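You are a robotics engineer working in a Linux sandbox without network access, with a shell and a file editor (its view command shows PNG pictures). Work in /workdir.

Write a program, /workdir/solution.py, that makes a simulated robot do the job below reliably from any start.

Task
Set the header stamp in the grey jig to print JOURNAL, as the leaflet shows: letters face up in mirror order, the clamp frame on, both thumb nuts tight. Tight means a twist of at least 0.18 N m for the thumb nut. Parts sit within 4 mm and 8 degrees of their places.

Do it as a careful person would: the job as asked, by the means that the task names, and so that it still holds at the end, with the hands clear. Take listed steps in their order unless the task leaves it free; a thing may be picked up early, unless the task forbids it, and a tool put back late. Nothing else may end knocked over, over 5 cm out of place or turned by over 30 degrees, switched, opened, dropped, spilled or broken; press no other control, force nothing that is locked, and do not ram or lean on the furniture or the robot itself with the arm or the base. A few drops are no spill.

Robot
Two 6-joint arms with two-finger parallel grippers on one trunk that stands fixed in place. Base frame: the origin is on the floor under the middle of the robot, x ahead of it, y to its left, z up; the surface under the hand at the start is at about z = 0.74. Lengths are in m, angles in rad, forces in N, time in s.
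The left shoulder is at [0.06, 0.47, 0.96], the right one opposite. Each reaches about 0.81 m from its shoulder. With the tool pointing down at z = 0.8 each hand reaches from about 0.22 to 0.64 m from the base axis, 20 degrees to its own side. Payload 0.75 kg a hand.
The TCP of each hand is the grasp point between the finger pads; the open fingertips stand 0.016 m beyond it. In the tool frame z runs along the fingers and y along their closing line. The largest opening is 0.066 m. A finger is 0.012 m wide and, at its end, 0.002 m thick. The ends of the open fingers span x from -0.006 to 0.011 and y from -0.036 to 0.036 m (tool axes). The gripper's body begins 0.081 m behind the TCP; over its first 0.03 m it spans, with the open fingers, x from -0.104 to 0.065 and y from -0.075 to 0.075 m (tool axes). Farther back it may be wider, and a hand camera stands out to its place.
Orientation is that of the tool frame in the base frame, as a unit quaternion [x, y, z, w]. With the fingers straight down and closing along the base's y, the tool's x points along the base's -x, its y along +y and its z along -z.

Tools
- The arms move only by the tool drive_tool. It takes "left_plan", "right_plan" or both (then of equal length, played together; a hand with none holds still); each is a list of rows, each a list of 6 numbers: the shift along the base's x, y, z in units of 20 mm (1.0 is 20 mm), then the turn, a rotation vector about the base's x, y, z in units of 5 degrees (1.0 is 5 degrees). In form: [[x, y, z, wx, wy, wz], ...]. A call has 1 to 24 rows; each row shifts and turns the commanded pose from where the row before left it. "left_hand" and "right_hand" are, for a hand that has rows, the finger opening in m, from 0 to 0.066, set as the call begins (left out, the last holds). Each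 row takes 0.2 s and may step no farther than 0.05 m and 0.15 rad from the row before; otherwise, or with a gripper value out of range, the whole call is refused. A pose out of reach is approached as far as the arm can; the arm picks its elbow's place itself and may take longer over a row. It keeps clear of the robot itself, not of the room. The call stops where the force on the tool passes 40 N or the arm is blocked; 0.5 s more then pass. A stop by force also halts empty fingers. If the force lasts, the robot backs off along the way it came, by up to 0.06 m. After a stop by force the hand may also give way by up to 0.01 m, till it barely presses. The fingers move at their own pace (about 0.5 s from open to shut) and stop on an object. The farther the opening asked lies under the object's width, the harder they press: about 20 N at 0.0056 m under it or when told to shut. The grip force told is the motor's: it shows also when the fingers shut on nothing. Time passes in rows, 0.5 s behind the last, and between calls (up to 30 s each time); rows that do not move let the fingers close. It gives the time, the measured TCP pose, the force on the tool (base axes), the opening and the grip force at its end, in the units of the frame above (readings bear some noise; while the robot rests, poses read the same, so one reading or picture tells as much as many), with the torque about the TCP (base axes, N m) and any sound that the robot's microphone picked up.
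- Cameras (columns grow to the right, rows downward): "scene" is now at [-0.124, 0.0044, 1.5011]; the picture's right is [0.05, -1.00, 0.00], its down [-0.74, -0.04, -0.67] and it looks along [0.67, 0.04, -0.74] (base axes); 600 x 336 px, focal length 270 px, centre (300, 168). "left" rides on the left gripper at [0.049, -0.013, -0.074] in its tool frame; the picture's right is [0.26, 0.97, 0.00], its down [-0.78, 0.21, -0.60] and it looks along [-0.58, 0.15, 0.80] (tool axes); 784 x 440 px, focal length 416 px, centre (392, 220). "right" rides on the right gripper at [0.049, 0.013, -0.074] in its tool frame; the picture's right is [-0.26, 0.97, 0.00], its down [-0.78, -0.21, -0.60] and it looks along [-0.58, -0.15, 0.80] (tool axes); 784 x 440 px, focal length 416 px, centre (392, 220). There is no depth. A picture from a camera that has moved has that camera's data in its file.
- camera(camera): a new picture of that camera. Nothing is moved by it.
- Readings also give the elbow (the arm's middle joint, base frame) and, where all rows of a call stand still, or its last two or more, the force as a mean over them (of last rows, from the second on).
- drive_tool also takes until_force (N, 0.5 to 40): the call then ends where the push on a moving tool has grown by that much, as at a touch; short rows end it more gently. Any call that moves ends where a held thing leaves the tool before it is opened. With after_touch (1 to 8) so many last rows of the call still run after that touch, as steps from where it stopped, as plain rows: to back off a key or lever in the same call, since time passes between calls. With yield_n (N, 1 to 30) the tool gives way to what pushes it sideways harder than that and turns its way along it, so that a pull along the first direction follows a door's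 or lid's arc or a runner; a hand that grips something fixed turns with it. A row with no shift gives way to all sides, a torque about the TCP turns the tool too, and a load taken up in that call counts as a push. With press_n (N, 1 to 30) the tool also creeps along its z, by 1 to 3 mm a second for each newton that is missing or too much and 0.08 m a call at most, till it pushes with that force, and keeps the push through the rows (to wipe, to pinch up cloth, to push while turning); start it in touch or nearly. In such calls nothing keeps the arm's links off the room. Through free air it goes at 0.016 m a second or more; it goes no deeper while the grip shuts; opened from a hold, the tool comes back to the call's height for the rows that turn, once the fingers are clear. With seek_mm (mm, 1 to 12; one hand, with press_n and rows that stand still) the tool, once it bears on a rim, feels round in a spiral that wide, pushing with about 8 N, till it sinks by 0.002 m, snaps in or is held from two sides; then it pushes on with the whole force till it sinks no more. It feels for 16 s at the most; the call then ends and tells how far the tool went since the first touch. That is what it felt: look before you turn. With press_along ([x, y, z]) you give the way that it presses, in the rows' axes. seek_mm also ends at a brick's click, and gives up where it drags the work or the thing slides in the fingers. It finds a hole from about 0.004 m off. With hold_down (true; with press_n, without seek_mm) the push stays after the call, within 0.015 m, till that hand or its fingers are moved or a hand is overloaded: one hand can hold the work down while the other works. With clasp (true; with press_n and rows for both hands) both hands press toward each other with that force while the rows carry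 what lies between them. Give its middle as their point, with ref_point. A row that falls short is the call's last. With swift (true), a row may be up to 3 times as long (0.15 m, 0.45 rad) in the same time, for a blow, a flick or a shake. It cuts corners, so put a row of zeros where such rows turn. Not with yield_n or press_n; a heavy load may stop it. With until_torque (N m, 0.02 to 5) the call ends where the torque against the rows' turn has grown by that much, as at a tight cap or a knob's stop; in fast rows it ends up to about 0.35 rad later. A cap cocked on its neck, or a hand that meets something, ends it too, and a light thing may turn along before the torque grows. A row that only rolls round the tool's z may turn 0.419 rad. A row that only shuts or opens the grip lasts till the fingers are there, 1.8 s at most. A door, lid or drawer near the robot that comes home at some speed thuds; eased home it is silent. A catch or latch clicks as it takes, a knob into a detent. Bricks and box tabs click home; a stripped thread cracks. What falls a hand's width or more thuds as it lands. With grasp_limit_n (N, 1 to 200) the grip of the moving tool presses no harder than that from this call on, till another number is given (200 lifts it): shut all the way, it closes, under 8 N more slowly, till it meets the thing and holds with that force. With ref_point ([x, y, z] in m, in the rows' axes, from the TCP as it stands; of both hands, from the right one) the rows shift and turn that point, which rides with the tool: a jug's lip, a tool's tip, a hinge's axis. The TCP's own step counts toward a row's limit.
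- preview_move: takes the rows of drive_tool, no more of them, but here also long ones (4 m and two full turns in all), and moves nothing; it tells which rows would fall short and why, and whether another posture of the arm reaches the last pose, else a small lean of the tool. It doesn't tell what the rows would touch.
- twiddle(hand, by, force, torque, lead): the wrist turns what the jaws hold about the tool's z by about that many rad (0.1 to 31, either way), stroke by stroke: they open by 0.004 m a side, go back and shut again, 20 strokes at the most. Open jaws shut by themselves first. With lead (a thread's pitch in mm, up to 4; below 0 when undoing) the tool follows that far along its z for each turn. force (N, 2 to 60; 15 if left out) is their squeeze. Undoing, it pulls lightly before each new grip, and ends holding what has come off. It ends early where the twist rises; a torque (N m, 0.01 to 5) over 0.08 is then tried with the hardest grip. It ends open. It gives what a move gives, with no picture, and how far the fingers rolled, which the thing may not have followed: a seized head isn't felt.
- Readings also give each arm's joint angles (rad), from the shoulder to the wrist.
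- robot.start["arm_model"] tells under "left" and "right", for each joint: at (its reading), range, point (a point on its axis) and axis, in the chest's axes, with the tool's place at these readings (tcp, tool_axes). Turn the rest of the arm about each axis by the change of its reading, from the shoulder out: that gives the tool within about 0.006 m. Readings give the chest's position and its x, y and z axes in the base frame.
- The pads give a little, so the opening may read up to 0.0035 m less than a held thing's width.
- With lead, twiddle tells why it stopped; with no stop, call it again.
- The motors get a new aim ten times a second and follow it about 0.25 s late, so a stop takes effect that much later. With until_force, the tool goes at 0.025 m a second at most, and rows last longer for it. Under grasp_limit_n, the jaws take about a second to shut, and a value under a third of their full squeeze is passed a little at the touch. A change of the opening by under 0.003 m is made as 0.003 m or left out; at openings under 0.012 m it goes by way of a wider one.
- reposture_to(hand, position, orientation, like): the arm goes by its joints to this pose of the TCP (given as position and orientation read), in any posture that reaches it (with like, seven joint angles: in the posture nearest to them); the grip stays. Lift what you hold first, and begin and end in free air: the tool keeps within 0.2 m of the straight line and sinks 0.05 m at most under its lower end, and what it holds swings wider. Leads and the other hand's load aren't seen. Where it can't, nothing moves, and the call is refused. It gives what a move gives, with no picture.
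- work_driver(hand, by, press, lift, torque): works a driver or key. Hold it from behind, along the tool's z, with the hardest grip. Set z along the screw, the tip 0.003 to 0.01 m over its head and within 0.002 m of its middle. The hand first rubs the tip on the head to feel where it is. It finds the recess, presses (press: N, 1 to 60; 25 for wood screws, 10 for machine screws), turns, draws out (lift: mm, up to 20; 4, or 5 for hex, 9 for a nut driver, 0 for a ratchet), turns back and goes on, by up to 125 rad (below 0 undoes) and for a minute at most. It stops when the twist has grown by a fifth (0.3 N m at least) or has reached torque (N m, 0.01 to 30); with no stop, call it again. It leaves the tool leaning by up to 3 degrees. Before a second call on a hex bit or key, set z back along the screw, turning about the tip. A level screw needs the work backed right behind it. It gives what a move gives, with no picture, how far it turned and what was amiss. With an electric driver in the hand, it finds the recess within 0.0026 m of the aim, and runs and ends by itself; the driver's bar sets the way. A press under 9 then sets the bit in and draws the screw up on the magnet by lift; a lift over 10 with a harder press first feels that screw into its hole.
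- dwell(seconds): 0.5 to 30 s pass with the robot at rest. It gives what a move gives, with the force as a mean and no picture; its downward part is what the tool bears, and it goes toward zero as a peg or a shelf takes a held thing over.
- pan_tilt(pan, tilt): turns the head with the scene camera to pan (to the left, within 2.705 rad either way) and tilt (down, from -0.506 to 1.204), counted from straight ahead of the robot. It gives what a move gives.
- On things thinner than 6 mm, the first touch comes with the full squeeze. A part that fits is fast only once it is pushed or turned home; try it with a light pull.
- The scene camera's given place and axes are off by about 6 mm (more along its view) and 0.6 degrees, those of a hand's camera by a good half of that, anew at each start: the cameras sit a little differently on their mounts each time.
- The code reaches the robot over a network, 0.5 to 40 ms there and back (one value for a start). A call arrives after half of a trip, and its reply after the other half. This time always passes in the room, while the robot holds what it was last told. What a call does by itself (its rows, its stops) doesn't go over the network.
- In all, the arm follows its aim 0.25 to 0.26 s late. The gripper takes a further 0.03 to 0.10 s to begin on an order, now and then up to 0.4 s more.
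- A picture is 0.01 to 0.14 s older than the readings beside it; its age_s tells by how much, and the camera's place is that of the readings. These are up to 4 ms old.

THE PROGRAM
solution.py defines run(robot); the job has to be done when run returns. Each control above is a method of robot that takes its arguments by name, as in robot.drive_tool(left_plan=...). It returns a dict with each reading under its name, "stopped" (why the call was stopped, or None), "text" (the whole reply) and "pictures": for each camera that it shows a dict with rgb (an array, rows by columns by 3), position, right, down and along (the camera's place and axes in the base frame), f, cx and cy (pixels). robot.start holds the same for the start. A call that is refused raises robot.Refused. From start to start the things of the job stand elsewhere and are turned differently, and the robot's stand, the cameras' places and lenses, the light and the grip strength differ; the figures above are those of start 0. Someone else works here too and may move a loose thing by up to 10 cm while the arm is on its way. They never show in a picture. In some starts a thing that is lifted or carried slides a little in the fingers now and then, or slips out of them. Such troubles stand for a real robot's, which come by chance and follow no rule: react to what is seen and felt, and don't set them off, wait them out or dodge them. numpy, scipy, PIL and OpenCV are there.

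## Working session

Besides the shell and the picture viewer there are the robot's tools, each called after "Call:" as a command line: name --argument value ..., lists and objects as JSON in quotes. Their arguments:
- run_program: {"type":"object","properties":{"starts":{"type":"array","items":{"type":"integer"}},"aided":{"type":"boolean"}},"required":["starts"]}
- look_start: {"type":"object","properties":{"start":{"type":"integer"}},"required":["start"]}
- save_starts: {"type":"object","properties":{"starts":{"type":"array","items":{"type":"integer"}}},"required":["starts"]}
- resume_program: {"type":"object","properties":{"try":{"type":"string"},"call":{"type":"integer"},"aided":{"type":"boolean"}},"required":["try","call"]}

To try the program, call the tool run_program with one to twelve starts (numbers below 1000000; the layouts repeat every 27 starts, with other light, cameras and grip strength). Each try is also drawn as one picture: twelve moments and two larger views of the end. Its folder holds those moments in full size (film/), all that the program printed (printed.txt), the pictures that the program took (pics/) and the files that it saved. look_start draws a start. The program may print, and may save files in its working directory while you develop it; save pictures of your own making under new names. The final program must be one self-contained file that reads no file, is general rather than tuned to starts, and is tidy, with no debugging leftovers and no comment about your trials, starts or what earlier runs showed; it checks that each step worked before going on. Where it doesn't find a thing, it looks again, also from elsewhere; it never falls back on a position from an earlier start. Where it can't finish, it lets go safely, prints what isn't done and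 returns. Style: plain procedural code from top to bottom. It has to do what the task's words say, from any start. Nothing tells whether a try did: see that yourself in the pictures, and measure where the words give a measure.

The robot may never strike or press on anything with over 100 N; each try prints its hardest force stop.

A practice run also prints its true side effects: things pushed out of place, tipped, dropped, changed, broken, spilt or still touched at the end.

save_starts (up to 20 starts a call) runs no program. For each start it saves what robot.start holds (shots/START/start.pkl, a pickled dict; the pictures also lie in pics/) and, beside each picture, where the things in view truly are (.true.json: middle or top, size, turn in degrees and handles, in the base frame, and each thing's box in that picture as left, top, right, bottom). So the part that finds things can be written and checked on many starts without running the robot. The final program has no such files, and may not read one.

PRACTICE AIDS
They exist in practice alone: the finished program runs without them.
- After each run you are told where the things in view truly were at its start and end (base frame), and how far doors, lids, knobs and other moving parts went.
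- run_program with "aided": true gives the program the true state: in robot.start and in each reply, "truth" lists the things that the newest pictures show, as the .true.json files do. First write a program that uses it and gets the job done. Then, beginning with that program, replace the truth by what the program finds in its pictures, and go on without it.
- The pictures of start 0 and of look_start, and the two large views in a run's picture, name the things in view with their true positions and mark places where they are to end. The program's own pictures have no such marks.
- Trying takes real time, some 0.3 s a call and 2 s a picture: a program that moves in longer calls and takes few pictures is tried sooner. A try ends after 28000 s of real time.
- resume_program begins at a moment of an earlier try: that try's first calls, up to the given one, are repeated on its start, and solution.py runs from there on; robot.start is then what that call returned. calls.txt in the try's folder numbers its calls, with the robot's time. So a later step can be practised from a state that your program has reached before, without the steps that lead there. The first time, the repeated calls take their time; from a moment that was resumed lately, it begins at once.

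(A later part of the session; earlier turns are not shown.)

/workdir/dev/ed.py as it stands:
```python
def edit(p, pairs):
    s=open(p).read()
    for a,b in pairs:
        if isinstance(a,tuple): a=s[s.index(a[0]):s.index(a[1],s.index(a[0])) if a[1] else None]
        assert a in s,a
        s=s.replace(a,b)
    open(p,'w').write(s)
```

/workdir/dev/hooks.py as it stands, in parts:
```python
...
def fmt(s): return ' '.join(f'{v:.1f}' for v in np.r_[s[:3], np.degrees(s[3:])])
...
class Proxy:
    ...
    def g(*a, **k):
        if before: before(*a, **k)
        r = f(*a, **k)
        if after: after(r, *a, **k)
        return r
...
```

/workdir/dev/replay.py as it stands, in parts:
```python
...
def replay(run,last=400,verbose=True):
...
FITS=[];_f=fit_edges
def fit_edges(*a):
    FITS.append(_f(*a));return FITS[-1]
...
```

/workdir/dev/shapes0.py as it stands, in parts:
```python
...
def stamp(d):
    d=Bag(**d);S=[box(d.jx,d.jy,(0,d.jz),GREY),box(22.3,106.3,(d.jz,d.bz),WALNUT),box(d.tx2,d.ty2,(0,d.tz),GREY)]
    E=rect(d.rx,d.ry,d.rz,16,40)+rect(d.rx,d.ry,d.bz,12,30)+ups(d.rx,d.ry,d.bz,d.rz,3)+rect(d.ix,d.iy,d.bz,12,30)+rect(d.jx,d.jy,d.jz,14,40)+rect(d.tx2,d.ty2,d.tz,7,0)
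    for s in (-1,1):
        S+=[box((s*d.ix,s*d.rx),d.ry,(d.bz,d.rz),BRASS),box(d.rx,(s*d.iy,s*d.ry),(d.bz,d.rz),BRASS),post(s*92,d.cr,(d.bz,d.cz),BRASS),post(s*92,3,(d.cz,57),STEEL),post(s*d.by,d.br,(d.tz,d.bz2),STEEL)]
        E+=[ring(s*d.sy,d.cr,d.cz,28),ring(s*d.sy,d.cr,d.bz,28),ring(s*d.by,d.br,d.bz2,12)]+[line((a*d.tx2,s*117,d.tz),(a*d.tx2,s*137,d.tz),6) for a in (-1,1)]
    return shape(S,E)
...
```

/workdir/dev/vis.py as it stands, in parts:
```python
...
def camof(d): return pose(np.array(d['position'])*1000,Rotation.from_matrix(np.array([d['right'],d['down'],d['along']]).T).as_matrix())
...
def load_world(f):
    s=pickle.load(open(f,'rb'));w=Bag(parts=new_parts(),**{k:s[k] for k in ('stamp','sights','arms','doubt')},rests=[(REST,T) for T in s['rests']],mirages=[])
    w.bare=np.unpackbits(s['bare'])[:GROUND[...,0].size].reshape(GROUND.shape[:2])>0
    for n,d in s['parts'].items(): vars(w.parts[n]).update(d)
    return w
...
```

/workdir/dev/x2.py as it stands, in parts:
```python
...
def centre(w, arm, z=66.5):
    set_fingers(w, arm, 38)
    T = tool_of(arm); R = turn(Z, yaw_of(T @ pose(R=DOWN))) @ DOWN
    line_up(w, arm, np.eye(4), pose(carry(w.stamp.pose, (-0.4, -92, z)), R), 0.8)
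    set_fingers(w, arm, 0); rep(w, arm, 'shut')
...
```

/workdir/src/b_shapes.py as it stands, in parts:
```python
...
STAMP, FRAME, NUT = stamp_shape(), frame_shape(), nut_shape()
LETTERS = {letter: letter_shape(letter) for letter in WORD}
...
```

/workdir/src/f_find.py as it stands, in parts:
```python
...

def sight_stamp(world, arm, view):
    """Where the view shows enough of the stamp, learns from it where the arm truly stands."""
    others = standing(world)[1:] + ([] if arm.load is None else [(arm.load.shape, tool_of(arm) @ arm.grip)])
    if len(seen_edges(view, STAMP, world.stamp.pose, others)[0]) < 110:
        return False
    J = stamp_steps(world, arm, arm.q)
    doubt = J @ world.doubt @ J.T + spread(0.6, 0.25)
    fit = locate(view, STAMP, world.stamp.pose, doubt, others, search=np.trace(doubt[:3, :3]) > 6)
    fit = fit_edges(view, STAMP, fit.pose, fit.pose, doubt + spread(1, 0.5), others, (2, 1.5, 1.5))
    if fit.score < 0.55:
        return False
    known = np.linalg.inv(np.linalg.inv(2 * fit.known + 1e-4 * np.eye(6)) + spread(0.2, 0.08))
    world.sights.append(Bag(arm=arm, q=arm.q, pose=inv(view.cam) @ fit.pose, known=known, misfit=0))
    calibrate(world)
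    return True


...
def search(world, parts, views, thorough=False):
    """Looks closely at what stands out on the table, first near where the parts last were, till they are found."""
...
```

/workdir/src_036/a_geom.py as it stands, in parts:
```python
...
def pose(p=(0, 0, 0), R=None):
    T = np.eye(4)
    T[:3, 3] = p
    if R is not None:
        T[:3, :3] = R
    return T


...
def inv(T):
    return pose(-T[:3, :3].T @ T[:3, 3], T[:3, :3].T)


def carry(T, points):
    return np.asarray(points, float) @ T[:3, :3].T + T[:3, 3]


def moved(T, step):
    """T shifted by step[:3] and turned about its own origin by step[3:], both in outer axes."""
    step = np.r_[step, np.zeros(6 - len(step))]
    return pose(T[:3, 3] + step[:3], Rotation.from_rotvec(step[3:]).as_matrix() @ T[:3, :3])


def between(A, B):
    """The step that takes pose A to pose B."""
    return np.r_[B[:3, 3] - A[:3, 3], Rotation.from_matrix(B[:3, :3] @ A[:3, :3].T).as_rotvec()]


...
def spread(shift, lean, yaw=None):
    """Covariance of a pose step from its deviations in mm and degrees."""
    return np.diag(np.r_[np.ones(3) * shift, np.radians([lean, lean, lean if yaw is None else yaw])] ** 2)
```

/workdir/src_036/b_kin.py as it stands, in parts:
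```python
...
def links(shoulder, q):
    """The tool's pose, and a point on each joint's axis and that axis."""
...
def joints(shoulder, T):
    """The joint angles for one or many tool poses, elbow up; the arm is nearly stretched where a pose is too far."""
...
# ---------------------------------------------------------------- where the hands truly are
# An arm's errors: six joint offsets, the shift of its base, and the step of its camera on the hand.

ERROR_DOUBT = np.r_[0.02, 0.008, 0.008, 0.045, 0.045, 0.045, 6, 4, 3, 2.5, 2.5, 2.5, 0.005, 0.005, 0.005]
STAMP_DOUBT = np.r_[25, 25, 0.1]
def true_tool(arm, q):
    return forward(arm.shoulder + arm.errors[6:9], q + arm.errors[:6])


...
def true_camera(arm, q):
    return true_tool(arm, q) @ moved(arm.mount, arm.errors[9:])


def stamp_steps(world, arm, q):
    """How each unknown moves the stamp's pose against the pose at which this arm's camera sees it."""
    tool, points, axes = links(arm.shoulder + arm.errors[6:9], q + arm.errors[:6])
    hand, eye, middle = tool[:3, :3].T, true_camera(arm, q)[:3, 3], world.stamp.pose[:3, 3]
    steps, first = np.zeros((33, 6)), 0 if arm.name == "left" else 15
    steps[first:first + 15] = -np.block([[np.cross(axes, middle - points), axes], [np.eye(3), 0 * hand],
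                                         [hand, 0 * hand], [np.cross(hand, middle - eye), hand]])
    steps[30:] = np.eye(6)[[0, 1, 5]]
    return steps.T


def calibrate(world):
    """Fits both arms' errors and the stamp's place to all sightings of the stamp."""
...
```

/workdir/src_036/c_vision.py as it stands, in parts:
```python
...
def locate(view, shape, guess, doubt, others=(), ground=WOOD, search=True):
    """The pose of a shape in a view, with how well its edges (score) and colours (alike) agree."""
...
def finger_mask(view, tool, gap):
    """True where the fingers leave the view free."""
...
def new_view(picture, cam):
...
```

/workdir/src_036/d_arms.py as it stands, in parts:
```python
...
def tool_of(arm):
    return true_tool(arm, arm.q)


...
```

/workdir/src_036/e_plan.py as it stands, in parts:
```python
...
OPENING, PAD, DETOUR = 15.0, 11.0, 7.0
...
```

```bash
cd /workdir && cat > /tmp/e.py <<'E'
exec(open('dev/ed.py').read())
edit('src/f_find.py',[
("def sight_stamp(world, arm, view):","""def fit_stamp(view, guess, doubt, others, search):
    fit = locate(view, STAMP, guess, doubt, others, search=search)
    return fit_edges(view, STAMP, fit.pose, fit.pose, doubt + spread(1, 0.5), others, (2, 1.5, 1.5))


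def sight_stamp(world, arm, view):"""),
("""    fit = locate(view, STAMP, world.stamp.pose, doubt, others, search=np.trace(doubt[:3, :3]) > 6)
    fit = fit_edges(view, STAMP, fit.pose, fit.pose, doubt + spread(1, 0.5), others, (2, 1.5, 1.5))
""","""    fit = fit_stamp(view, world.stamp.pose, doubt, others, np.trace(doubt[:3, :3]) > 6)
    if fit.score < 0.78:
        wider = fit_stamp(view, world.stamp.pose, doubt + spread(3, 1), others, True)
        fit = wider if wider.score > max(0.68, fit.score + 0.05) else fit
"""),
])
edit('src/b_kin.py',[
("and the step of its camera on the hand.","and the step of its camera, in the camera's axes."),
("6, 4, 3, 2.5, 2.5, 2.5, 0.005","6, 4, 3, 2.5, 2.5, 5, 0.005"),
("true_tool(arm, q) @ moved(arm.mount, arm.errors[9:])","true_tool(arm, q) @ arm.mount @ moved(np.eye(4), arm.errors[9:])"),
("""    tool, points, axes = links(arm.shoulder + arm.errors[6:9], q + arm.errors[:6])
    hand, eye, middle = tool[:3, :3].T, true_camera(arm, q)[:3, 3], world.stamp.pose[:3, 3]
""","""    _, points, axes = links(arm.shoulder + arm.errors[6:9], q + arm.errors[:6])
    camera, middle = true_camera(arm, q), world.stamp.pose[:3, 3]
    lens, eye = camera[:3, :3].T, camera[:3, 3]
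"""),
("""[np.eye(3), 0 * hand],
                                         [hand, 0 * hand], [np.cross(hand, middle - eye), hand]])""","""[np.eye(3), 0 * lens],
                                         [lens, 0 * lens], [np.cross(lens, middle - eye), lens]])"""),
])
E
python3 /tmp/e.py; python3 dev/replay.py 131 037_start110 | cut -c1-400
cat > dev/t16.py <<'E'
exec(open('dev/replay.py').read().split("if __name__")[0])
run='037_start110';V=pickle.load(open(f'runs/{run}/views.pkl','rb'));P=[f for f in sorted(glob.glob(f'runs/{run}/pics/*.json')) if 'scene' not in f and '/000_' not in f]
w=load_world(f'runs/{run}/state_90.pkl')
for _ in range(2): calibrate(w)
print([round(s.misfit) for s in w.sights])
for v,pic in zip(V,P):
    if not 98<=v.call<=151: continue
    arm=w.arms[1];arm.q=joints(arm.shoulder,camof(json.load(open(pic)))@inv(arm.mount));arm.load=None
    if v.gap<30: arm.load=Bag(shape=LETTERS['O']);T=tool_of(arm);arm.grip=inv(T)@pose(carry(T,PAD*Z)-25*Z)
    view=new_view(dict(rgb=v.rgb,f=v.f,cx=v.centre[0]+.5,cy=v.centre[1]+.5),true_camera(arm,arm.q));view.free=finger_mask(view,tool_of(arm),v.gap)
    b=w.stamp.pose;r=sight_stamp(w,arm,view)
    print(v.call,r,fmt(between(b,FITS[-1].pose)),'rest',fmt(between(w.stamp.pose,true_camera(arm,arm.q)@w.sights[-1].pose)),[round(s.misfit) for s in w.sights if s.arm is arm])
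E
python3 dev/t16.py
```

```text
6 left True first 0.32 0.84 n609 fits 3 [16.92  9.71 -2.45  0.44  0.39  0.81] rest [-0.    0.   -0.    0.    0.01 -0.  ] 1.0s
8 left True first 0.82 0.82 n429 fits 3 [-0.2  -0.16  0.62 -0.27  0.03 -0.05] rest [-0.06  0.    0.08 -0.04  0.05 -0.02] 0.7s
10 left True first 0.83 0.83 n559 fits 3 [0.46 1.04 0.11 0.13 0.18 0.03] rest [-0.05  0.08  0.1   0.03  0.07  0.01] 0.6s
13 left True first 0.82 0.82 n330 fits 2 [-0.78 -0.03  0.31 -0.18 -0.25  0.08] rest [-0.01 -0.1   0.31 -0.13 -0.03  0.04] 0.1s
16 left True first 0.85 0.85 n534 fits 2 [ 0.06 -0.03  0.28 -0.02  0.12 -0.02] rest [-0.02  0.02  0.14 -0.    0.07 -0.01] 0.1s
18 left True first 0.83 0.83 n439 fits 2 [ 0.09  0.08 -0.    0.   -0.09 -0.  ] rest [ 0.07  0.03  0.01  0.   -0.08 -0.  ] 0.1s
21 right True first 0.35 0.82 n601 fits 3 [-9.75 21.74 13.48  3.44  1.07  1.61] rest [-0.02 -0.    0.01  0.01  0.03  0.01] 0.7s
23 right True first 0.48 0.82 n468 fits 3 [ 2.09 -0.14  1.05  0.22 -0.39 -0.09] rest [-0.05 -0.02  0.26  0.02 -0.09 -0.04] 0.7s
25 right True first 0.83 0.83 n538 fits 2 [-1.09 -2.08 -0.52 -0.07  0.28  0.11] rest [-0.09 -0.08 -0.04 -0.02  0.06 -0.01] 0.2s
28 right True first 0.84 0.86 n294 fits 2 [ 0.53 -0.69  1.23  0.46 -0.17 -0.02] rest [ 0.14  0.06  0.66  0.13 -0.14 -0.  ] 0.1s
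31 right True first 0.84 0.84 n527 fits 2 [ 0.1   0.31 -0.03  0.17  0.   -0.02] rest [ 0.04  0.13 -0.09  0.08  0.01 -0.01] 0.2s
33 right True first 0.81 0.81 n404 fits 2 [-0.25 -0.04  0.    0.05 -0.06  0.01] rest [-0.06 -0.04 -0.01  0.03 -0.06 -0.01] 0.1s
35 right True first 0.80 0.80 n575 fits 2 [-0.05 -0.01 -0.23 -0.11 -0.01 -0.07] rest [-0.04 -0.01 -0.19 -0.09 -0.02 -0.06] 0.2s
40 right True first 0.86 0.86 n341 fits 2 [-0.36 -0.05  0.   -0.08  0.02 -0.03] rest [-0.2  -0.02  0.02 -0.07  0.01 -0.03] 0.2s
45 left True first 0.70 0.72 n120 fits 5 [ 0.07 -0.33  0.94 -0.    0.71 -0.05] rest [-0.06  0.08  0.21  0.12  0.18  0.  ] 0.7s
47 left True first 0.88 0.86 n171 fits 2 [ 0.43 -0.35  0.64  0.01  0.08 -0.03] rest [-0.08 -0.05  0.25  0.02  0.05 -0.07] 0.1s
58 right True first 0.86 0.86 n470 fits 2 [ 0.2   0.12 -0.12 -0.02 -0.05 -0.04] rest [ 0.14  0.06 -0.1  -0.02 -0.05 -0.03] 0.2s
61 left True first 0.85 0.85 n249 fits 2 [ 0.12 -0.08  0.04 -0.05  0.04 -0.03] rest [ 0.06 -0.06  0.03 -0.04  0.04 -0.02] 0.2s
80 right True first 0.84 0.84 n219 fits 2 [ 0.07  0.12 -0.05  0.09 -0.    0.08] rest [ 0.05  0.1  -0.06  0.08 -0.    0.07] 0.2s
90 right True first 0.79 0.81 n445 fits 2 [-0.15 -0.02  0.11  0.02 -0.67 -0.02] rest [-0.09 -0.01  0.11  0.02 -0.62 -0.01] 0.3s
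98 right True first 0.75 0.78 n178 fits 2 [ 0.02  0.04  0.46  0.1  -0.4   0.08] rest [ 0.1   0.08  0.46  0.09 -0.37  0.07] 0.2s
111 right True first 0.75 0.79 n285 fits 2 [-0.02  0.03  0.29  0.07 -0.66  0.05] rest [ 0.04  0.05  0.3   0.06 -0.59  0.05] 0.3s
113 right True first 0.74 0.79 n266 fits 5 [ 0.26  0.54  1.32  0.3  -0.85  0.02] rest [ 0.22  0.2   0.53  0.13 -0.61  0.  ] 1.2s
119 right True first 0.80 0.81 n160 fits 2 [ 0.38 -0.05  0.1   0.06 -0.07 -0.02] rest [ 0.3  -0.06  0.08  0.06 -0.07 -0.01] 0.3s
129 right True first 0.76 0.80 n299 fits 2 [ 0.05  0.53  0.28 -0.14 -0.63  0.08] rest [ 0.06  0.49  0.27 -0.13 -0.58  0.08] 0.3s
131 right True first 0.76 0.78 n265 fits 2 [-0.17  0.6   0.81 -0.11 -0.35  0.11] rest [-0.14  0.55  0.78 -0.09 -0.32  0.11] 0.3s
037_start110 [512.45 -35.14 740.  ] [array([ -8.31,  -1.15,   2.43,  -2.78, -11.51,  15.93,  -0.59,  -0.83,   0.64,  -1.41,  -1.26,  -0.37,  -1.86,   3.19,   2.98]), array([  5.96,   7.02,  -3.89, -46.06,  34.18,  36.67,  -0.12,   0.83,   1.13,  -1.05,  -4.22,   9.56,  -4.97,  -5.85,  -3.54])] misfits [3, 1, 1, 3, 1, 1, 6, 2, 1, 7, 3, 2, 3, 3, 1, 1, 1, 0, 1, 13, 2, 7, 10, 3, 12, 14]
[2, 2, 2, 4, 3, 1, 8, 8, 17, 20, 7, 48, 28, 1, 2, 26, 1, 2, 20]
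98 True [ 5.08 -0.2   1.13  0.03 -1.1   0.25] rest [ 3.72 -0.39  0.89  0.04 -1.28  0.23] [7, 4, 36, 42, 6, 29, 51, 9, 4, 27, 251]
111 True [ 3.22 -0.61  0.65  0.41 -0.7   0.18] rest [ 1.3  -0.25  0.3   0.22 -0.77  0.15] [7, 5, 71, 82, 19, 14, 72, 6, 15, 37, 58, 47]
113 True [ 1.46 -0.07  0.67  0.29 -0.82  0.09] rest [ 0.52  0.19  0.72  0.17 -0.37  0.12] [9, 8, 82, 87, 44, 11, 96, 7, 19, 36, 27, 17, 12]
119 True [ 0.81 -0.17 -0.12  0.04  0.07  0.07] rest [ 0.49 -0.14 -0.16  0.01  0.12  0.05] [9, 12, 82, 82, 68, 12, 123, 7, 18, 34, 19, 11, 8, 8]
129 True [ 0.36  0.51  0.31 -0.14 -0.74  0.11] rest [ 0.16  0.42  0.35 -0.08 -0.36  0.09] [9, 16, 78, 72, 89, 13, 147, 7, 16, 30, 16, 8, 6, 8, 7]
131 True [ 0.13  0.55  0.97 -0.05 -0.24  0.08] rest [ 0.05  0.36  0.65 -0.07 -0.15  0.1 ] [10, 17, 77, 69, 98, 13, 154, 6, 16, 30, 15, 8, 5, 8, 5, 7]
138 True [ 0.48  0.84  0.55 -0.24  1.13  0.  ] rest [ 0.42  0.8   0.51 -0.24  1.08  0.01] [10, 16, 80, 71, 92, 12, 149, 6, 16, 32, 15, 10, 5, 7, 6, 7, 44]
149 True [ 0.15  0.59  0.54 -0.1  -0.5   0.07] rest [ 0.04  0.44  0.35 -0.11 -0.28  0.06] [10, 18, 81, 69, 97, 12, 154, 5, 16, 32, 14, 10, 5, 8, 4, 5, 45, 6]
151 True [ 0.17  0.49  0.62 -0.02 -0.26  0.05] rest [ 0.12  0.36  0.46 -0.02 -0.18  0.05] [11, 19, 81, 67, 105, 12, 160, 5, 16, 33, 14, 10, 5, 8, 3, 4, 45, 4, 4]
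```

```bash
cd /workdir && cat > dev/digest.py <<'E'
import sys,glob,re
for f in sorted(glob.glob(f'runs/{sys.argv[1]}*/log.txt')):
    out=[]
    for l in open(f):
        c=l[1:].split()[0] if l.startswith('[') else ''
        if ' PART ' in l: out.append(re.search(r'PART (.*?) real',l)[1].replace('first nut','n1').replace('second nut','n2').replace('frame','F'))
        elif 'refind' in l and ' False ' in l: out.append(f'<lost@{c}>')
        elif 'grip False' in l: out.append(f'<g@{c}>')
        elif 'line_up False' in l: out.append(f'<lu@{c}>')
        elif 'FALLEN' in l: out.append(f'<fallen@{c}>')
        elif 'LABEL' in l: out.append(f'<label@{c}>')
        elif 'TWIST' in l: out.append('T'+l.split()[-1])
        elif '   ! ' in l and 'torque' not in l: out.append(f'<!@{c} {l.split("!")[1][:70].strip()}>')
        elif 'Traceback' in l: out.append('CRASH')
        elif 'stamp' in l and re.search(r'stamp \w+ False',l): out.append(f'<s@{c}>')
    print(f[5:-8],' '.join(out)[:900])
E
python3 dev/digest.py 037 | grep -v start110; python3 dev/nutstat.py 37
```

```text
037_start109 J O U R R N A L F n1 n1 T0.31 n2 n2 n2 T0.40
037_start113 <s@13> <s@18> J O O U U R R N A L F n1 <lu@264> n1 T0.29 n2 n2 n2 T0.34
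037_start114 J O U R R N A L F n1 n1 T0.33 n2 n2 <lost@363> n2 T0.44
037_start117 <s@25> <s@28> J J O U R N <lu@165> A L F F <lu@262> n1 n1 n1 T0.28 n2 <lu@426> n2 T0.40
037_start120 J O U R N A L F n1 n1 T0.34 n2 n2 n2 T0.37
037_start122 <s@25> J J O O U U R R N A L F F n1 n1 n1 T0.27 n2 n2 T0.37
037_start124 <s@13> J J O U R N N A A L F n1 n1 n1 T0.33 n2 n2 T0.43
037_start127 J O U R R N A L F F n1 <lu@249> n1 T0.31 n2 n2 T0.39
037_start128 J J O U U R R N A L F F F F F n1 n1 n1 <lu@478> T0.29 n2 n2 n2 T0.37
037_start129 J O U R N N A L <lu@194> F n1 n1 T0.28 n2 <!@347 drive_tool stopped in row 7 (left hand): the held thing left the tool> n2 n2 <lost@362> n2 n2 T0.37
037_start130 J <s@54> J O U R N N N <lost@162> N A L F n1 n1 T0.27 n2 n2 T0.33
037_start10 l c 6.4 slant 30 xz -0.5 x 467.2 seatF S(0.1,-0.8,0.3) GT0.69 S(0.3,-0.4,0.1) seatT
037_start10 l c 0.0 slant 0 xz -0.0 x 467.2 seatF S(-0.4,-0.1,0.6) GT0.71 S(0.6,0.0,1.2) seatT
037_start11 l c 0.4 slant 8 xz -0.1 x 458.0 seatF S(-2.7,3.3,-2.6) GT0.72 LF GT0.71 S(-0.2,-0.5,0.4) seatT
037_start11 l c 0.0 slant 0 xz -0.0 x 455.5 seatF S(-0.5,-0.6,0.2) GT0.79 S(-0.6,-0.4,0.4) seatT
037_start11 l c 6.4 slant 30 xz -0.5 x 472.2 seatF S(0.9,0.1,1.8) GT0.68 S(-0.3,0.0,0.5) seatT
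037_start11 l c 4.5 slant 26 xz -0.4 x 471.5 seatF S(-1.2,1.9,-1.7) seatF
037_start11 l c 7.4 slant 32 xz -0.5 x 471.5 seatF S(-1.3,-0.1,-1.1) GT0.75 S(-0.4,-0.1,1.7) seatT
037_start11 r c 0.0 slant 0 xz -0.0 x 506.1 seatF S(0.3,0.5,-0.0) GT0.72 S(1.9,0.0,6.5) W(-0.3,0.0,51.2) seatT
037_start11 r c 10.2 slant 36 xz -0.6 x 506.4 seatF S(0.7,1.9,4.0) GT0.64 LF GT0.62 S(-0.4,-0.2,-0.6) seatT
037_start12 l c 7.7 slant 32 xz -0.5 x 463.3 seatF S(-0.1,0.3,-0.1) GT0.66 S(-0.5,1.3,-0.4) seatT
037_start12 l c 0.0 slant 0 xz -0.0 x 463.6 seatF S(-1.7,2.7,-3.2) GT0.73 S(1.5,-0.6,6.1) W(-0.1,0.7,51.6) seatT
037_start12 r c 1.0 slant 11 xz -0.2 x 513.0 seatF S(-0.2,0.6,0.7) GT0.78 S(2.3,1.2,7.7) W(1.2,-0.1,58.4) W(3.1,-1.6,57.9) GT0.74 S(-0.7,-0.8,1.3) seatT
037_start12 l c 8.3 slant 34 xz -0.6 x 512.7 seatF S(-0.7,0.9,-0.6) GT0.65 S(0.2,0.5,1.7) seatT
037_start12 r c 0.0 slant 0 xz -0.0 x 462.0 seatF S(1.0,-0.1,-0.1) GT0.72 S(0.1,0.3,1.0) seatT
037_start12 r c 2.8 slant 20 xz -0.3 x 463.1 seatF S(-0.6,-0.8,-1.4) GT0.60 S(0.3,-0.1,-0.1) seatT
037_start12 l c 5.9 slant 28 xz -0.5 x 462.7 seatF S(-0.8,-0.0,-0.5) GT0.63 LF GT0.67 S(0.2,-0.4,0.8) seatT
037_start12 l c 11.1 slant 38 xz -0.6 x 462.2 seatF S(0.3,0.3,-0.0) GT0.67 S(0.1,-0.1,0.8) seatT
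037_start12 r c 1.3 slant 11 xz -0.2 x 519.6 seatF S(0.6,-0.6,-0.7) GT0.77 S(-0.2,-0.3,1.1) seatT
037_start12 l c 0.2 slant 8 xz -0.1 x 518.3 seatF S(-0.4,1.2,-0.8) GT0.76 S(1.8,-0.5,5.8) W(-0.4,0.7,51.0) seatT
037_start12 r c 1.8 slant 16 xz 0.3 x 466.5 seatF S(-1.0,-0.5,-1.9) GT0.78 S(-0.4,0.2,0.4) seatT
037_start12 l c 1.3 slant 11 xz -0.2 x 466.9 seatF S(1.0,0.0,0.2) seatF
037_start12 l c 1.3 slant 11 xz -0.2 x 466.9 seatF S(0.2,-0.8,0.0) seatF
037_start12 l c 1.3 slant 11 xz -0.2 x 466.9 seatF S(-2.2,1.3,-1.5) GT0.71 S(0.4,-0.3,0.7) seatT
037_start13 r c 0.0 slant 0 xz -0.0 x 463.7 seatF S(0.6,-0.3,-0.1) GT0.71 S(0.2,0.1,0.6) seatT
037_start13 l c 1.2 slant 11 xz -0.2 x 463.4 seatF S(-0.4,-0.5,0.5) GT0.74 S(-0.1,0.5,1.2) seatT
```

```bash
cd /workdir && f(){ awk -F'[][ ]' -v a=$2 -v b=$3 '$2>=a && $2<=b' runs/037_start$1/log.txt | grep -v '      miss' | grep -v '  stamp ' | grep -v '  travel' | grep -v fingers | cut -c1-190; echo ------; }; grep -n "PART frame" runs/037_start128/log.txt; f 128 270 372; f 130 150 185
```

```text
340:[227 434s] PART frame real 675s cpu 88s
374:[246 482s] PART frame real 755s cpu 104s
417:[272 541s] PART frame real 867s cpu 123s
461:[298 606s] PART frame real 981s cpu 144s
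528:[338 701s] PART frame real 1164s cpu 179s
[270 535s]   refind frame True score 0.86 alike 0.77 n 222 moved -0.1 -0.3 0.8 0.1 -0.4 0.1 | truth-est [-3.7 -1.5  0.3] yaw -0.2 tilt 0
[270 535s]  SEATED frame False -154.1 -43.7 -38.3 0.1 -0.2 -0.2 in stamp -154.5 -42.5 -0.3 0.1 -0.2 -0.2
[272 541s]   refind J True score 0.86 alike 0.85 n 77 moved 1.1 -0.0 0.0 0.0 0.1 0.2 | truth-est [-3.9 -3.3 -0.8] yaw -0.0 tilt 0
[272 541s]   refind O True score 0.87 alike 0.83 n 101 moved 1.2 0.1 -0.0 0.1 0.1 0.5 | truth-est [-4.  -3.3 -0.4] yaw -0.9 tilt 0
[272 541s]   refind U True score 0.84 alike 0.86 n 104 moved 1.4 0.0 -0.2 0.0 0.1 0.6 | truth-est [-4.2 -2.8  0.3] yaw -0.0 tilt 0
[272 541s]   refind R True score 0.82 alike 0.86 n 114 moved 0.9 0.3 0.2 0.3 0.1 -0.3 | truth-est [-4.3 -3.5  0.6] yaw -0.0 tilt 0
[272 541s]   refind N True score 0.89 alike 0.85 n 127 moved 0.7 0.1 -0.0 0.1 0.1 0.7 | truth-est [-3.7 -3.2 -0. ] yaw -0.2 tilt 0
[272 541s]   refind A True score 0.87 alike 0.80 n 123 moved 0.6 -0.1 0.1 -0.3 0.2 -0.8 | truth-est [-3.8 -3.6  0.3] yaw -0.6 tilt 0
[272 541s]   refind L True score 0.81 alike 0.70 n 62 moved -0.3 -0.1 -0.0 -0.2 0.1 0.7 | truth-est [-1.8 -3.2 -0.4] yaw -0.9 tilt 0
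[272 541s] ROW True
[272 541s] PART frame real 867s cpu 123s
[272 541s]  plan frame left cost 5.7 final True w 40.0 tool in part [ 0.  13.9 18.6] z [-0.   -0.36 -0.93] x [-0.  -0.9  0.4] to 518.8 23.1 778.0 0.0 0.0 0.4 lean 0
[274 549s]   refind frame True score 0.88 alike 0.77 n 202 moved 0.1 0.3 -0.4 -0.3 -0.3 -0.0 | truth-est [-3.7 -1.8  0.7] yaw -0.2 tilt 0
[274 549s]  SEATED frame False -154.1 -43.3 -38.7 -0.2 -0.5 -0.3 in stamp -154.4 -42.1 -0.7 -0.2 -0.5 -0.3
[275 552s]    line_up True -1.4 -0.1 0.0 0.3 0.0 0.2 z 3.3
[276 553s]    sink -2.2 0.6 -1.9 0.4 0.1 -0.0 in stamp -156.6 -41.5 -2.6 0.3 -0.3 -0.3
[279 557s]   grip True score 0.81 alike 0.00 n 150 moved -0.2 0.1 -0.7 1.7 0.3 0.1 gap 39.4 | truth-est [-3.6 -3.3  1.1] yaw -0.2 tilt 0
[279 557s]  plan left left cost 4.4 final True w 40.0 tool in part [ 0.2 14.9 17.2] z [ 0.   -0.38 -0.93] x [-0.  -0.9  0.4] to 518.8 23.1 778.0 0.0 0.0 0.4 lean 0
[281 564s]   grip True score 0.87 alike 0.00 n 156 moved -0.0 0.1 -0.1 -0.2 -0.0 0.0 gap 39.4 | truth-est [-2.9 -3.8  0.9] yaw -0.3 tilt 1
[283 571s]    line_up True 0.3 0.3 -0.3 -0.2 -0.1 0.0 z 67.0
[284 572s]    sink -0.9 1.2 -2.7 0.6 0.4 -0.0 in stamp -0.9 0.4 47.3 0.6 0.4 -0.0
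[285 573s]    sink 0.8 -0.7 1.0 0.3 -0.1 -0.0 in stamp 0.8 -0.7 47.0 0.3 -0.1 -0.0
[286 574s]    sink 1.4 -1.0 6.5 -0.0 -0.3 0.0 in stamp 1.4 -1.0 42.5 -0.0 -0.3 0.0
[287 578s]    swing 16 [2. 0. 0.] in stamp 1.5 -1.1 42.3 -0.4 -0.1 0.1
[288 582s]    swing 16 [3.5 0.  0. ] in stamp 1.5 -1.3 41.9 -0.4 -0.1 0.1
[288 582s]  plan left left cost 12.9 final False w 40.0 tool in part [ 0.2 14.8 17.3] z [-0.   -0.38 -0.93] x [-0.  -0.9  0.4] to 365.0 -20.0 739.8 0.0 0.0 0.0 lean 0
[290 588s]   grip True score 0.81 alike 0.00 n 150 moved 0.0 0.3 1.4 0.5 -0.1 -0.1 gap 39.4 | truth-est [-4.3 -2.6  0.6] yaw -0.7 tilt 0
[291 593s]    line_up True 0.1 -0.2 1.6 0.3 -0.2 -0.1 z 4.8
[292 594s]    sink -1.3 -0.7 2.0 -0.4 0.0 0.2 in stamp -155.4 -42.6 -0.7 -0.4 0.0 -0.3
[296 600s]   refind frame True score 0.86 alike 0.79 n 223 moved 0.3 -0.2 0.2 0.4 -0.3 0.0 | truth-est [-4.  -2.1  0.5] yaw -0.2 tilt 0
[296 600s]  SEATED frame False -154.8 -44.0 -38.5 0.0 -0.2 -0.2 in stamp -155.2 -42.8 -0.5 0.0 -0.2 -0.2
[298 606s]   refind J True score 0.86 alike 0.83 n 86 moved 0.2 -0.2 0.1 0.0 -0.0 -0.6 | truth-est [-4.1 -3.1 -0.9] yaw 0.6 tilt 0
[298 606s]   refind O True score 0.83 alike 0.83 n 111 moved 0.2 -0.2 0.1 0.0 0.0 -0.1 | truth-est [-4.2 -3.1 -0.5] yaw -0.7 tilt 0
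[298 606s]   refind U True score 0.80 alike 0.83 n 115 moved 0.2 0.0 0.1 0.3 -0.0 -0.9 | truth-est [-4.5 -2.8  0.2] yaw 0.9 tilt 0
[298 606s]   refind R True score 0.83 alike 0.84 n 114 moved 0.3 -0.1 0.0 0.1 0.0 0.2 | truth-est [-4.6 -2.4  0.5] yaw -0.3 tilt 0
[298 606s]   refind N True score 0.89 alike 0.84 n 128 moved 0.3 -0.2 -0.0 0.1 0.1 -0.0 | truth-est [-4. -3. -0.] yaw -0.2 tilt 0
[298 606s]   refind A True score 0.86 alike 0.80 n 123 moved 0.2 -0.4 0.0 -0.1 0.0 -0.4 | truth-est [-4.  -3.2  0.3] yaw -0.3 tilt 0
[298 606s]   refind L True score 0.80 alike 0.75 n 66 moved 0.1 -0.5 0.3 -0.2 0.1 0.2 | truth-est [-1.9 -2.8 -0.7] yaw -1.0 tilt 0
[298 606s] ROW True
[298 606s] PART frame real 981s cpu 144s
[298 606s]  plan frame left cost 5.7 final True w 40.0 tool in part [ 0.  13.9 18.6] z [-0.   -0.36 -0.93] x [-0.  -0.9  0.4] to 518.8 23.1 778.0 0.0 0.0 0.4 lean 0
[300 613s]   refind frame True score 0.88 alike 0.77 n 200 moved -0.1 0.0 -0.1 -0.2 -0.2 0.0 | truth-est [-3.9 -2.1  0.6] yaw -0.2 tilt 0
[300 613s]  SEATED frame False -154.9 -44.0 -38.6 -0.2 -0.5 -0.2 in stamp -155.2 -42.8 -0.6 -0.2 -0.5 -0.2
[301 616s]    line_up True 0.2 0.5 -0.8 0.1 -0.1 -0.2 z 3.4
[302 617s]    sink -0.2 1.0 -1.1 0.3 0.1 -0.2 in stamp -155.4 -41.8 -1.6 0.1 -0.3 -0.4
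[305 621s]   grip True score 0.86 alike 0.00 n 158 moved -0.3 -0.6 -0.7 1.3 0.2 -0.1 gap 39.4 | truth-est [-3.5 -1.5  1.2] yaw -0.1 tilt 1
[305 621s]  plan left left cost 4.3 final True w 40.0 tool in part [ 0.2 15.  18.2] z [ 0.   -0.38 -0.92] x [-0.  -0.9  0.4] to 518.8 23.1 778.0 0.0 0.0 0.4 lean 0
[307 627s]   grip True score 0.81 alike 0.00 n 159 moved -0.0 0.2 -0.3 -0.1 -0.1 0.0 gap 39.4 | truth-est [-3.3 -3.8  0.9] yaw -0.4 tilt 1
[308 633s]    line_up True -0.2 -0.4 -0.8 0.1 -0.0 0.3 z 67.0
[309 635s]    sink 1.1 -1.7 6.5 -0.4 -0.1 -0.1 in stamp 0.1 -2.5 56.5 -0.4 -0.1 -0.1
[309 635s]  plan left left cost 4.3 final True w 40.0 tool in part [ 0.3 14.8 18.5] z [-0.   -0.38 -0.92] x [-0.  -0.9  0.4] to 518.8 23.1 778.0 0.0 0.0 0.4 lean 0
[311 637s]   grip True score 0.81 alike 0.00 n 152 moved -0.1 0.3 -0.3 1.8 0.0 0.0 gap 39.4 | truth-est [-2.9 -4.2  1.7] yaw -0.7 tilt 1
[313 645s]    line_up True -0.3 -0.2 -1.4 0.0 -0.2 -0.3 z 67.0
[314 647s]    sink 0.7 -2.5 6.1 -0.5 -0.2 -0.2 in stamp 1.7 -3.3 56.1 -0.6 -0.2 -0.2
[314 647s]  plan left left cost 4.3 final True w 40.0 tool in part [ 0.3 15.1 18.3] z [-0.   -0.41 -0.91] x [-0.  -0.9  0.4] to 518.8 23.1 778.0 0.0 0.0 0.4 lean 0
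[316 650s]   grip True score 0.87 alike 0.00 n 152 moved 0.0 0.2 0.1 1.8 0.1 0.0 gap 39.4 | truth-est [-3.1 -3.3  1.1] yaw -0.6 tilt 1
[318 658s]    line_up True 0.1 0.1 1.5 0.0 -0.1 0.2 z 67.0
[319 659s]    sink 0.2 -1.8 6.5 -0.4 -0.1 -0.0 in stamp 0.2 -3.6 56.5 -0.4 -0.1 -0.0
[319 659s]  plan left left cost 4.6 final True w 40.0 tool in part [ 0.3 15.5 17.8] z [ 0.   -0.44 -0.9 ] x [-0.  -0.9  0.4] to 518.9 23.1 778.0 0.0 0.0 0.4 lean 0
[321 662s]   grip True score 0.77 alike 0.00 n 150 moved -0.0 0.2 0.7 1.2 -0.1 -0.0 gap 39.4 | truth-est [-2.8 -3.5  0.3] yaw -0.5 tilt 1
[323 669s]    line_up True 0.0 0.3 0.2 -0.0 0.1 0.2 z 67.0
[324 670s]    sink 0.5 -0.3 0.8 -0.1 -0.3 -0.2 in stamp 0.5 0.2 50.8 -0.1 -0.3 -0.2
[325 671s]    sink 1.1 -0.2 0.4 -0.1 -0.4 -0.1 in stamp 1.1 -0.2 46.4 -0.1 -0.4 -0.1
[326 672s]    sink 1.1 -0.7 7.1 -0.4 -0.5 -0.2 in stamp 1.1 -0.7 43.1 -0.4 -0.5 -0.2
[327 676s]    swing 16 [2. 0. 0.] in stamp 1.2 -0.9 42.9 -0.7 -0.2 -0.0
[328 680s]    swing 16 [3.5 0.  0. ] in stamp 1.2 -1.5 42.3 -0.9 -0.2 -0.1
[328 680s]  plan left left cost 13.3 final False w 40.0 tool in part [ 0.4 15.7 16.8] z [-0.   -0.46 -0.89] x [-0.  -0.9  0.5] to 365.0 -20.0 739.8 0.0 0.0 0.0 lean 0
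[330 685s]   grip True score 0.81 alike 0.00 n 149 moved 0.1 0.4 1.0 1.1 -0.1 0.0 gap 39.4 | truth-est [-3.6 -2.2 -0.1] yaw -0.1 tilt 1
[331 689s]    line_up True -0.6 -0.1 -0.7 -0.2 0.0 -0.3 z 4.8
[332 690s]    sink -1.3 -0.3 2.1 -0.3 0.1 -0.4 in stamp -155.5 -42.2 -0.6 -0.3 0.1 -0.8
[336 695s]   refind frame True score 0.87 alike 0.78 n 207 moved 0.2 -0.2 0.4 0.4 -0.5 0.0 | truth-est [-3.8 -1.5  0.2] yaw -0.7 tilt 0
[336 695s]  SEATED frame False -155.1 -43.6 -38.2 0.1 -0.5 -0.8 in stamp -155.4 -42.4 -0.2 0.1 -0.5 -0.8
[338 701s]   refind J True score 0.82 alike 0.86 n 71 moved -0.1 0.1 -0.0 0.0 -0.1 0.2 | truth-est [-4.  -3.2 -0.9] yaw 0.4 tilt 0
[338 701s]   refind O True score 0.86 alike 0.83 n 105 moved -0.0 0.0 -0.2 0.0 0.0 0.1 | truth-est [-4.2 -3.2 -0.3] yaw -0.8 tilt 0
[338 701s]   refind U True score 0.83 alike 0.86 n 113 moved -0.0 0.4 -0.1 0.5 -0.0 -0.3 | truth-est [-4.4 -3.   0.3] yaw 1.1 tilt 0
[338 701s]   refind R True score 0.83 alike 0.85 n 113 moved -0.1 0.1 -0.1 0.1 0.1 0.1 | truth-est [-4.5 -3.5  0.7] yaw -0.4 tilt 0
[338 701s]   refind N True score 0.88 alike 0.85 n 128 moved -0.1 0.2 -0.1 0.1 0.1 -0.1 | truth-est [-3.9 -3.2  0.1] yaw -0.1 tilt 0
[338 701s]   refind A True score 0.86 alike 0.85 n 116 moved 0.1 -0.7 -0.3 -0.2 0.1 -0.1 | truth-est [-4.1 -3.5  0.6] yaw -0.2 tilt 0
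[338 701s]   refind L True score 0.92 alike 0.85 n 79 moved 1.2 -1.3 -0.2 0.2 0.1 -0.8 | truth-est [-3.1 -3.4 -0.5] yaw -0.2 tilt 0
[338 701s] ROW True
[338 701s] PART frame real 1164s cpu 179s
[338 701s]  plan frame left cost 5.7 final True w 40.0 tool in part [ 0.  14.5 18.6] z [-0.   -0.41 -0.91] x [-0.  -0.9  0.4] to 518.8 23.0 778.0 0.0 0.0 0.4 lean 0
[340 708s]   refind frame True score 0.88 alike 0.76 n 207 moved 0.1 0.1 -0.6 -0.4 -0.3 0.0 | truth-est [-3.8 -1.7  0.8] yaw -0.7 tilt 0
[340 708s]  SEATED frame False -155.0 -43.4 -38.8 -0.3 -0.7 -0.7 in stamp -155.3 -42.2 -0.8 -0.3 -0.7 -0.7
[341 711s]    line_up True 0.7 0.8 1.3 -0.3 -0.1 0.2 z 3.2
[342 712s]    sink 0.0 1.1 -0.8 -0.2 0.0 0.2 in stamp -155.2 -41.1 -1.7 -0.5 -0.7 -0.5
[345 716s]   grip True score 0.83 alike 0.00 n 149 moved -0.1 -0.4 1.0 -0.1 -0.1 0.2 gap 39.4 | truth-est [-3.6 -1.8 -0.1] yaw -0.8 tilt 0
[345 716s]  plan left left cost 4.6 final True w 40.0 tool in part [ 0.1 16.  15.9] z [ 0.   -0.4  -0.92] x [ 0.  -0.9  0.4] to 518.8 23.0 778.0 0.0 0.0 0.4 lean 0
[347 721s]   grip True score 0.84 alike 0.00 n 150 moved -0.2 0.3 -1.6 1.3 0.1 -0.1 gap 39.4 | truth-est [-3.1 -3.9  1. ] yaw -0.4 tilt 2
[350 731s]    line_up True 0.3 -0.8 0.1 -0.1 -0.1 -0.0 z 67.0
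[351 732s]    sink -0.4 0.2 1.5 -0.2 -0.2 0.2 in stamp -0.4 -0.6 51.5 -0.2 -0.2 0.2
[352 733s]    sink -0.4 -0.3 0.2 -0.1 -0.1 0.1 in stamp -0.4 -0.3 46.2 -0.1 -0.1 0.1
[353 734s]    sink -0.2 -0.5 1.6 -0.2 -0.2 0.0 in stamp -0.2 -0.5 37.6 -0.2 -0.2 0.0
[357 739s]   refind frame True score 0.72 alike 0.76 n 134 moved 0.0 0.1 0.2 0.0 0.2 0.2 | truth-est [-3.7 -3.7  0.2] yaw -0.7 tilt 0
[357 739s]  SEATED frame True -0.2 -0.3 -0.2 -0.2 -0.0 0.2 in stamp -0.2 -0.3 37.8 -0.2 -0.0 0.2
[357 739s]  SEATED first nut False -127.7 220.0 -52.1 -0.0 0.0 -0.4 in stamp -126.0 128.9 -0.1 -0.0 0.0 -0.4
[357 739s] PART first nut real 1228s cpu 190s
[357 739s]  plan first nut left cost 8.3 final False w 25.5 tool in part [ 0.  0. 20.] z [-0. -0. -1.] x [ 0.9  0.3 -0. ] to 320.0 55.0 740.0 0.0 0.0 0.0 lean 0
[360 752s]   refind first nut True score 0.82 alike 0.71 n 138 moved 0.8 -0.1 -0.4 -0.0 0.1 0.0 | truth-est [-2.7 -1.8 -0.1] yaw -56.0 tilt 0
[360 752s]  SEATED first nut False -126.9 219.9 -52.4 -0.1 0.1 -0.4 in stamp -125.2 128.7 -0.4 -0.1 0.1 -0.4
[361 754s]    line_up True 0.7 0.3 1.0 -0.2 -0.3 -0.1 z 3.6
[362 755s]    sink -0.0 -0.1 0.4 -0.3 -0.3 -0.2 in stamp -125.2 128.6 -0.0 -0.3 -0.2 -0.7
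[363 756s]  plan left left cost 8.3 final False w 25.5 tool in part [-0.4 -0.1 19.4] z [ 0.  0. -1.] x [0.9 0.3 0. ] to 320.0 55.0 740.0 0.0 0.0 170.0 lean 0
[366 766s]   grip True score 0.81 alike 0.00 n 97 moved -0.2 0.0 0.5 -0.4 1.4 -0.0 gap 24.2 | truth-est [-3.1 -1.3 -0.3] yaw -55.6 tilt 1
[367 768s]    line_up True 0.2 -0.2 0.0 -0.0 0.3 0.3 z 5.0
[368 769s]    sink 0.3 0.4 2.4 0.0 0.1 0.1 in stamp -198.3 33.9 -0.1 0.1 -0.0 169.7
[372 773s]   refind first nut True score 0.84 alike 0.76 n 138 moved 0.1 0.2 -0.0 -0.1 0.2 0.0 | truth-est [-2.5 -1.7 -0.4] yaw -56.1 tilt 0
[372 773s]  SEATED first nut False -199.1 124.7 -52.1 0.4 0.2 169.7 in stamp -198.2 34.1 -0.1 0.4 0.2 169.7
[372 773s] PART first nut real 1285s cpu 197s
[372 773s]  plan first nut right cost 1.3 final True w 25.5 tool in part [ 2.   1.1 20.9] z [-0.18 -0.1  -0.98] x [ 0.8  0.5 -0.2] to 519.6 -69.1 792.0 0.0 0.0 40.4 lean 0
------
[152 288s]   refind N True score 0.83 alike 0.90 n 141 moved -0.4 0.1 0.2 -0.1 -0.4 0.3 | truth-est [0.8 1.6 1.9] yaw -0.1 tilt 0
[152 288s]  SEATED N False -159.6 107.8 -31.4 0.1 -0.3 30.1 in stamp -159.6 123.3 -1.4 0.1 -0.3 30.1
[152 288s] PART N real 476s cpu 59s
[152 288s]  plan N right cost 1.8 final True w 20.0 tool in part [ 0.  2. 36.] z [-0.    0.09 -1.  ] x [-0.   1.   0.1] to 463.9 -66.4 770.0 0.0 0.0 -0.0 lean 0
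[155 297s]   refind N True score 0.84 alike 0.90 n 150 moved -0.0 -0.0 0.8 0.0 0.1 -0.1 | truth-est [0.8 1.7 1.1] yaw -0.0 tilt 0
[155 297s]  SEATED N False -159.6 107.8 -30.6 0.1 -0.2 30.0 in stamp -159.6 123.3 -0.6 0.1 -0.2 30.0
[157 300s]    line_up True -0.2 1.0 0.5 0.3 -0.1 -0.2 z 3.4
[158 301s]    sink -2.2 -3.0 -4.9 -0.8 0.5 -0.0 in stamp -161.9 120.3 -5.5 -0.5 0.5 30.0
[160 303s]  SEATED N False -159.6 107.8 -30.6 0.1 -0.2 30.0 in stamp -159.6 123.3 -0.6 0.1 -0.2 30.0
[160 303s] PART N real 491s cpu 60s
[160 303s]  plan N right cost 1.8 final True w 20.0 tool in part [ 0.  2. 36.] z [-0.    0.09 -1.  ] x [-0.   1.   0.1] to 463.9 -66.4 770.0 0.0 0.0 -0.0 lean 0
[162 306s]   refind N False score 0.10 alike 0.11 n 159 moved -2.4 -9.2 1.3 0.7 -0.1 -1.6 | truth-est [89.2 19.1 -1.2] yaw 2.6 tilt 0
[167 319s]   noticed N  388.6 49.8 740.7 -0.2 -0.1 30.8 lean 0 | truth-est [ 2.4  1.1 -1.2] yaw 0.2 tilt 0
[167 319s]  SEATED N False -74.8 116.2 -29.3 -0.2 -0.1 30.7 in stamp -74.8 131.7 0.7 -0.2 -0.1 30.7
[167 319s] PART N real 523s cpu 68s
[167 319s]  plan N right cost 7.3 final True w 20.0 tool in part [ 0.   0.2 35.3] z [-0.    0.34 -0.94] x [-0.   0.9  0.3] to 463.5 -66.4 770.0 0.0 0.0 0.0 lean 0
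[170 331s]   refind N True score 0.86 alike 0.87 n 108 moved 0.8 -0.5 -0.6 0.1 0.0 -0.1 | truth-est [ 1.6  1.7 -0.7] yaw 0.3 tilt 0
[170 331s]  SEATED N False -74.1 115.7 -29.8 -0.0 -0.1 30.7 in stamp -74.0 131.3 0.2 -0.0 -0.1 30.7
[172 334s]    line_up True 0.7 0.2 -0.1 0.1 -0.0 0.0 z 4.2
[173 335s]    sink 0.6 -0.1 -0.9 0.0 -0.1 -0.0 in stamp -73.4 131.2 -0.7 -0.0 -0.3 30.6
[174 336s]  plan right right cost 3.1 final True w 20.0 tool in part [ 0.1 -0.5 32.9] z [-0.01  0.34 -0.94] x [-0.   0.9  0.3] to 463.5 -66.4 770.0 0.0 0.0 0.1 lean 0
[176 340s]   grip True score 0.73 alike 0.00 n 77 moved 0.0 0.2 0.1 0.2 -0.0 0.4 gap 18.8 | truth-est [1.4 1.4 0.2] yaw -0.5 tilt 0
[177 342s]    line_up True 0.9 0.3 0.3 0.0 -0.2 -0.2 z 67.0
[179 345s]    line_up True -0.2 -0.5 0.4 0.3 0.2 0.0 z 41.0
[180 346s]    sink -0.0 -1.4 0.6 -0.1 0.1 -0.0 in stamp -0.0 17.7 30.1 -0.1 0.1 -0.0
[181 347s]    swing 3 [ 0. -7.  0.] in stamp -0.0 17.4 29.9 -0.8 -0.2 -0.1
[182 348s]    swing 1 [ 0.  -0.3  0. ] in stamp 0.4 17.9 30.0 -0.3 -0.2 -0.2
------
```

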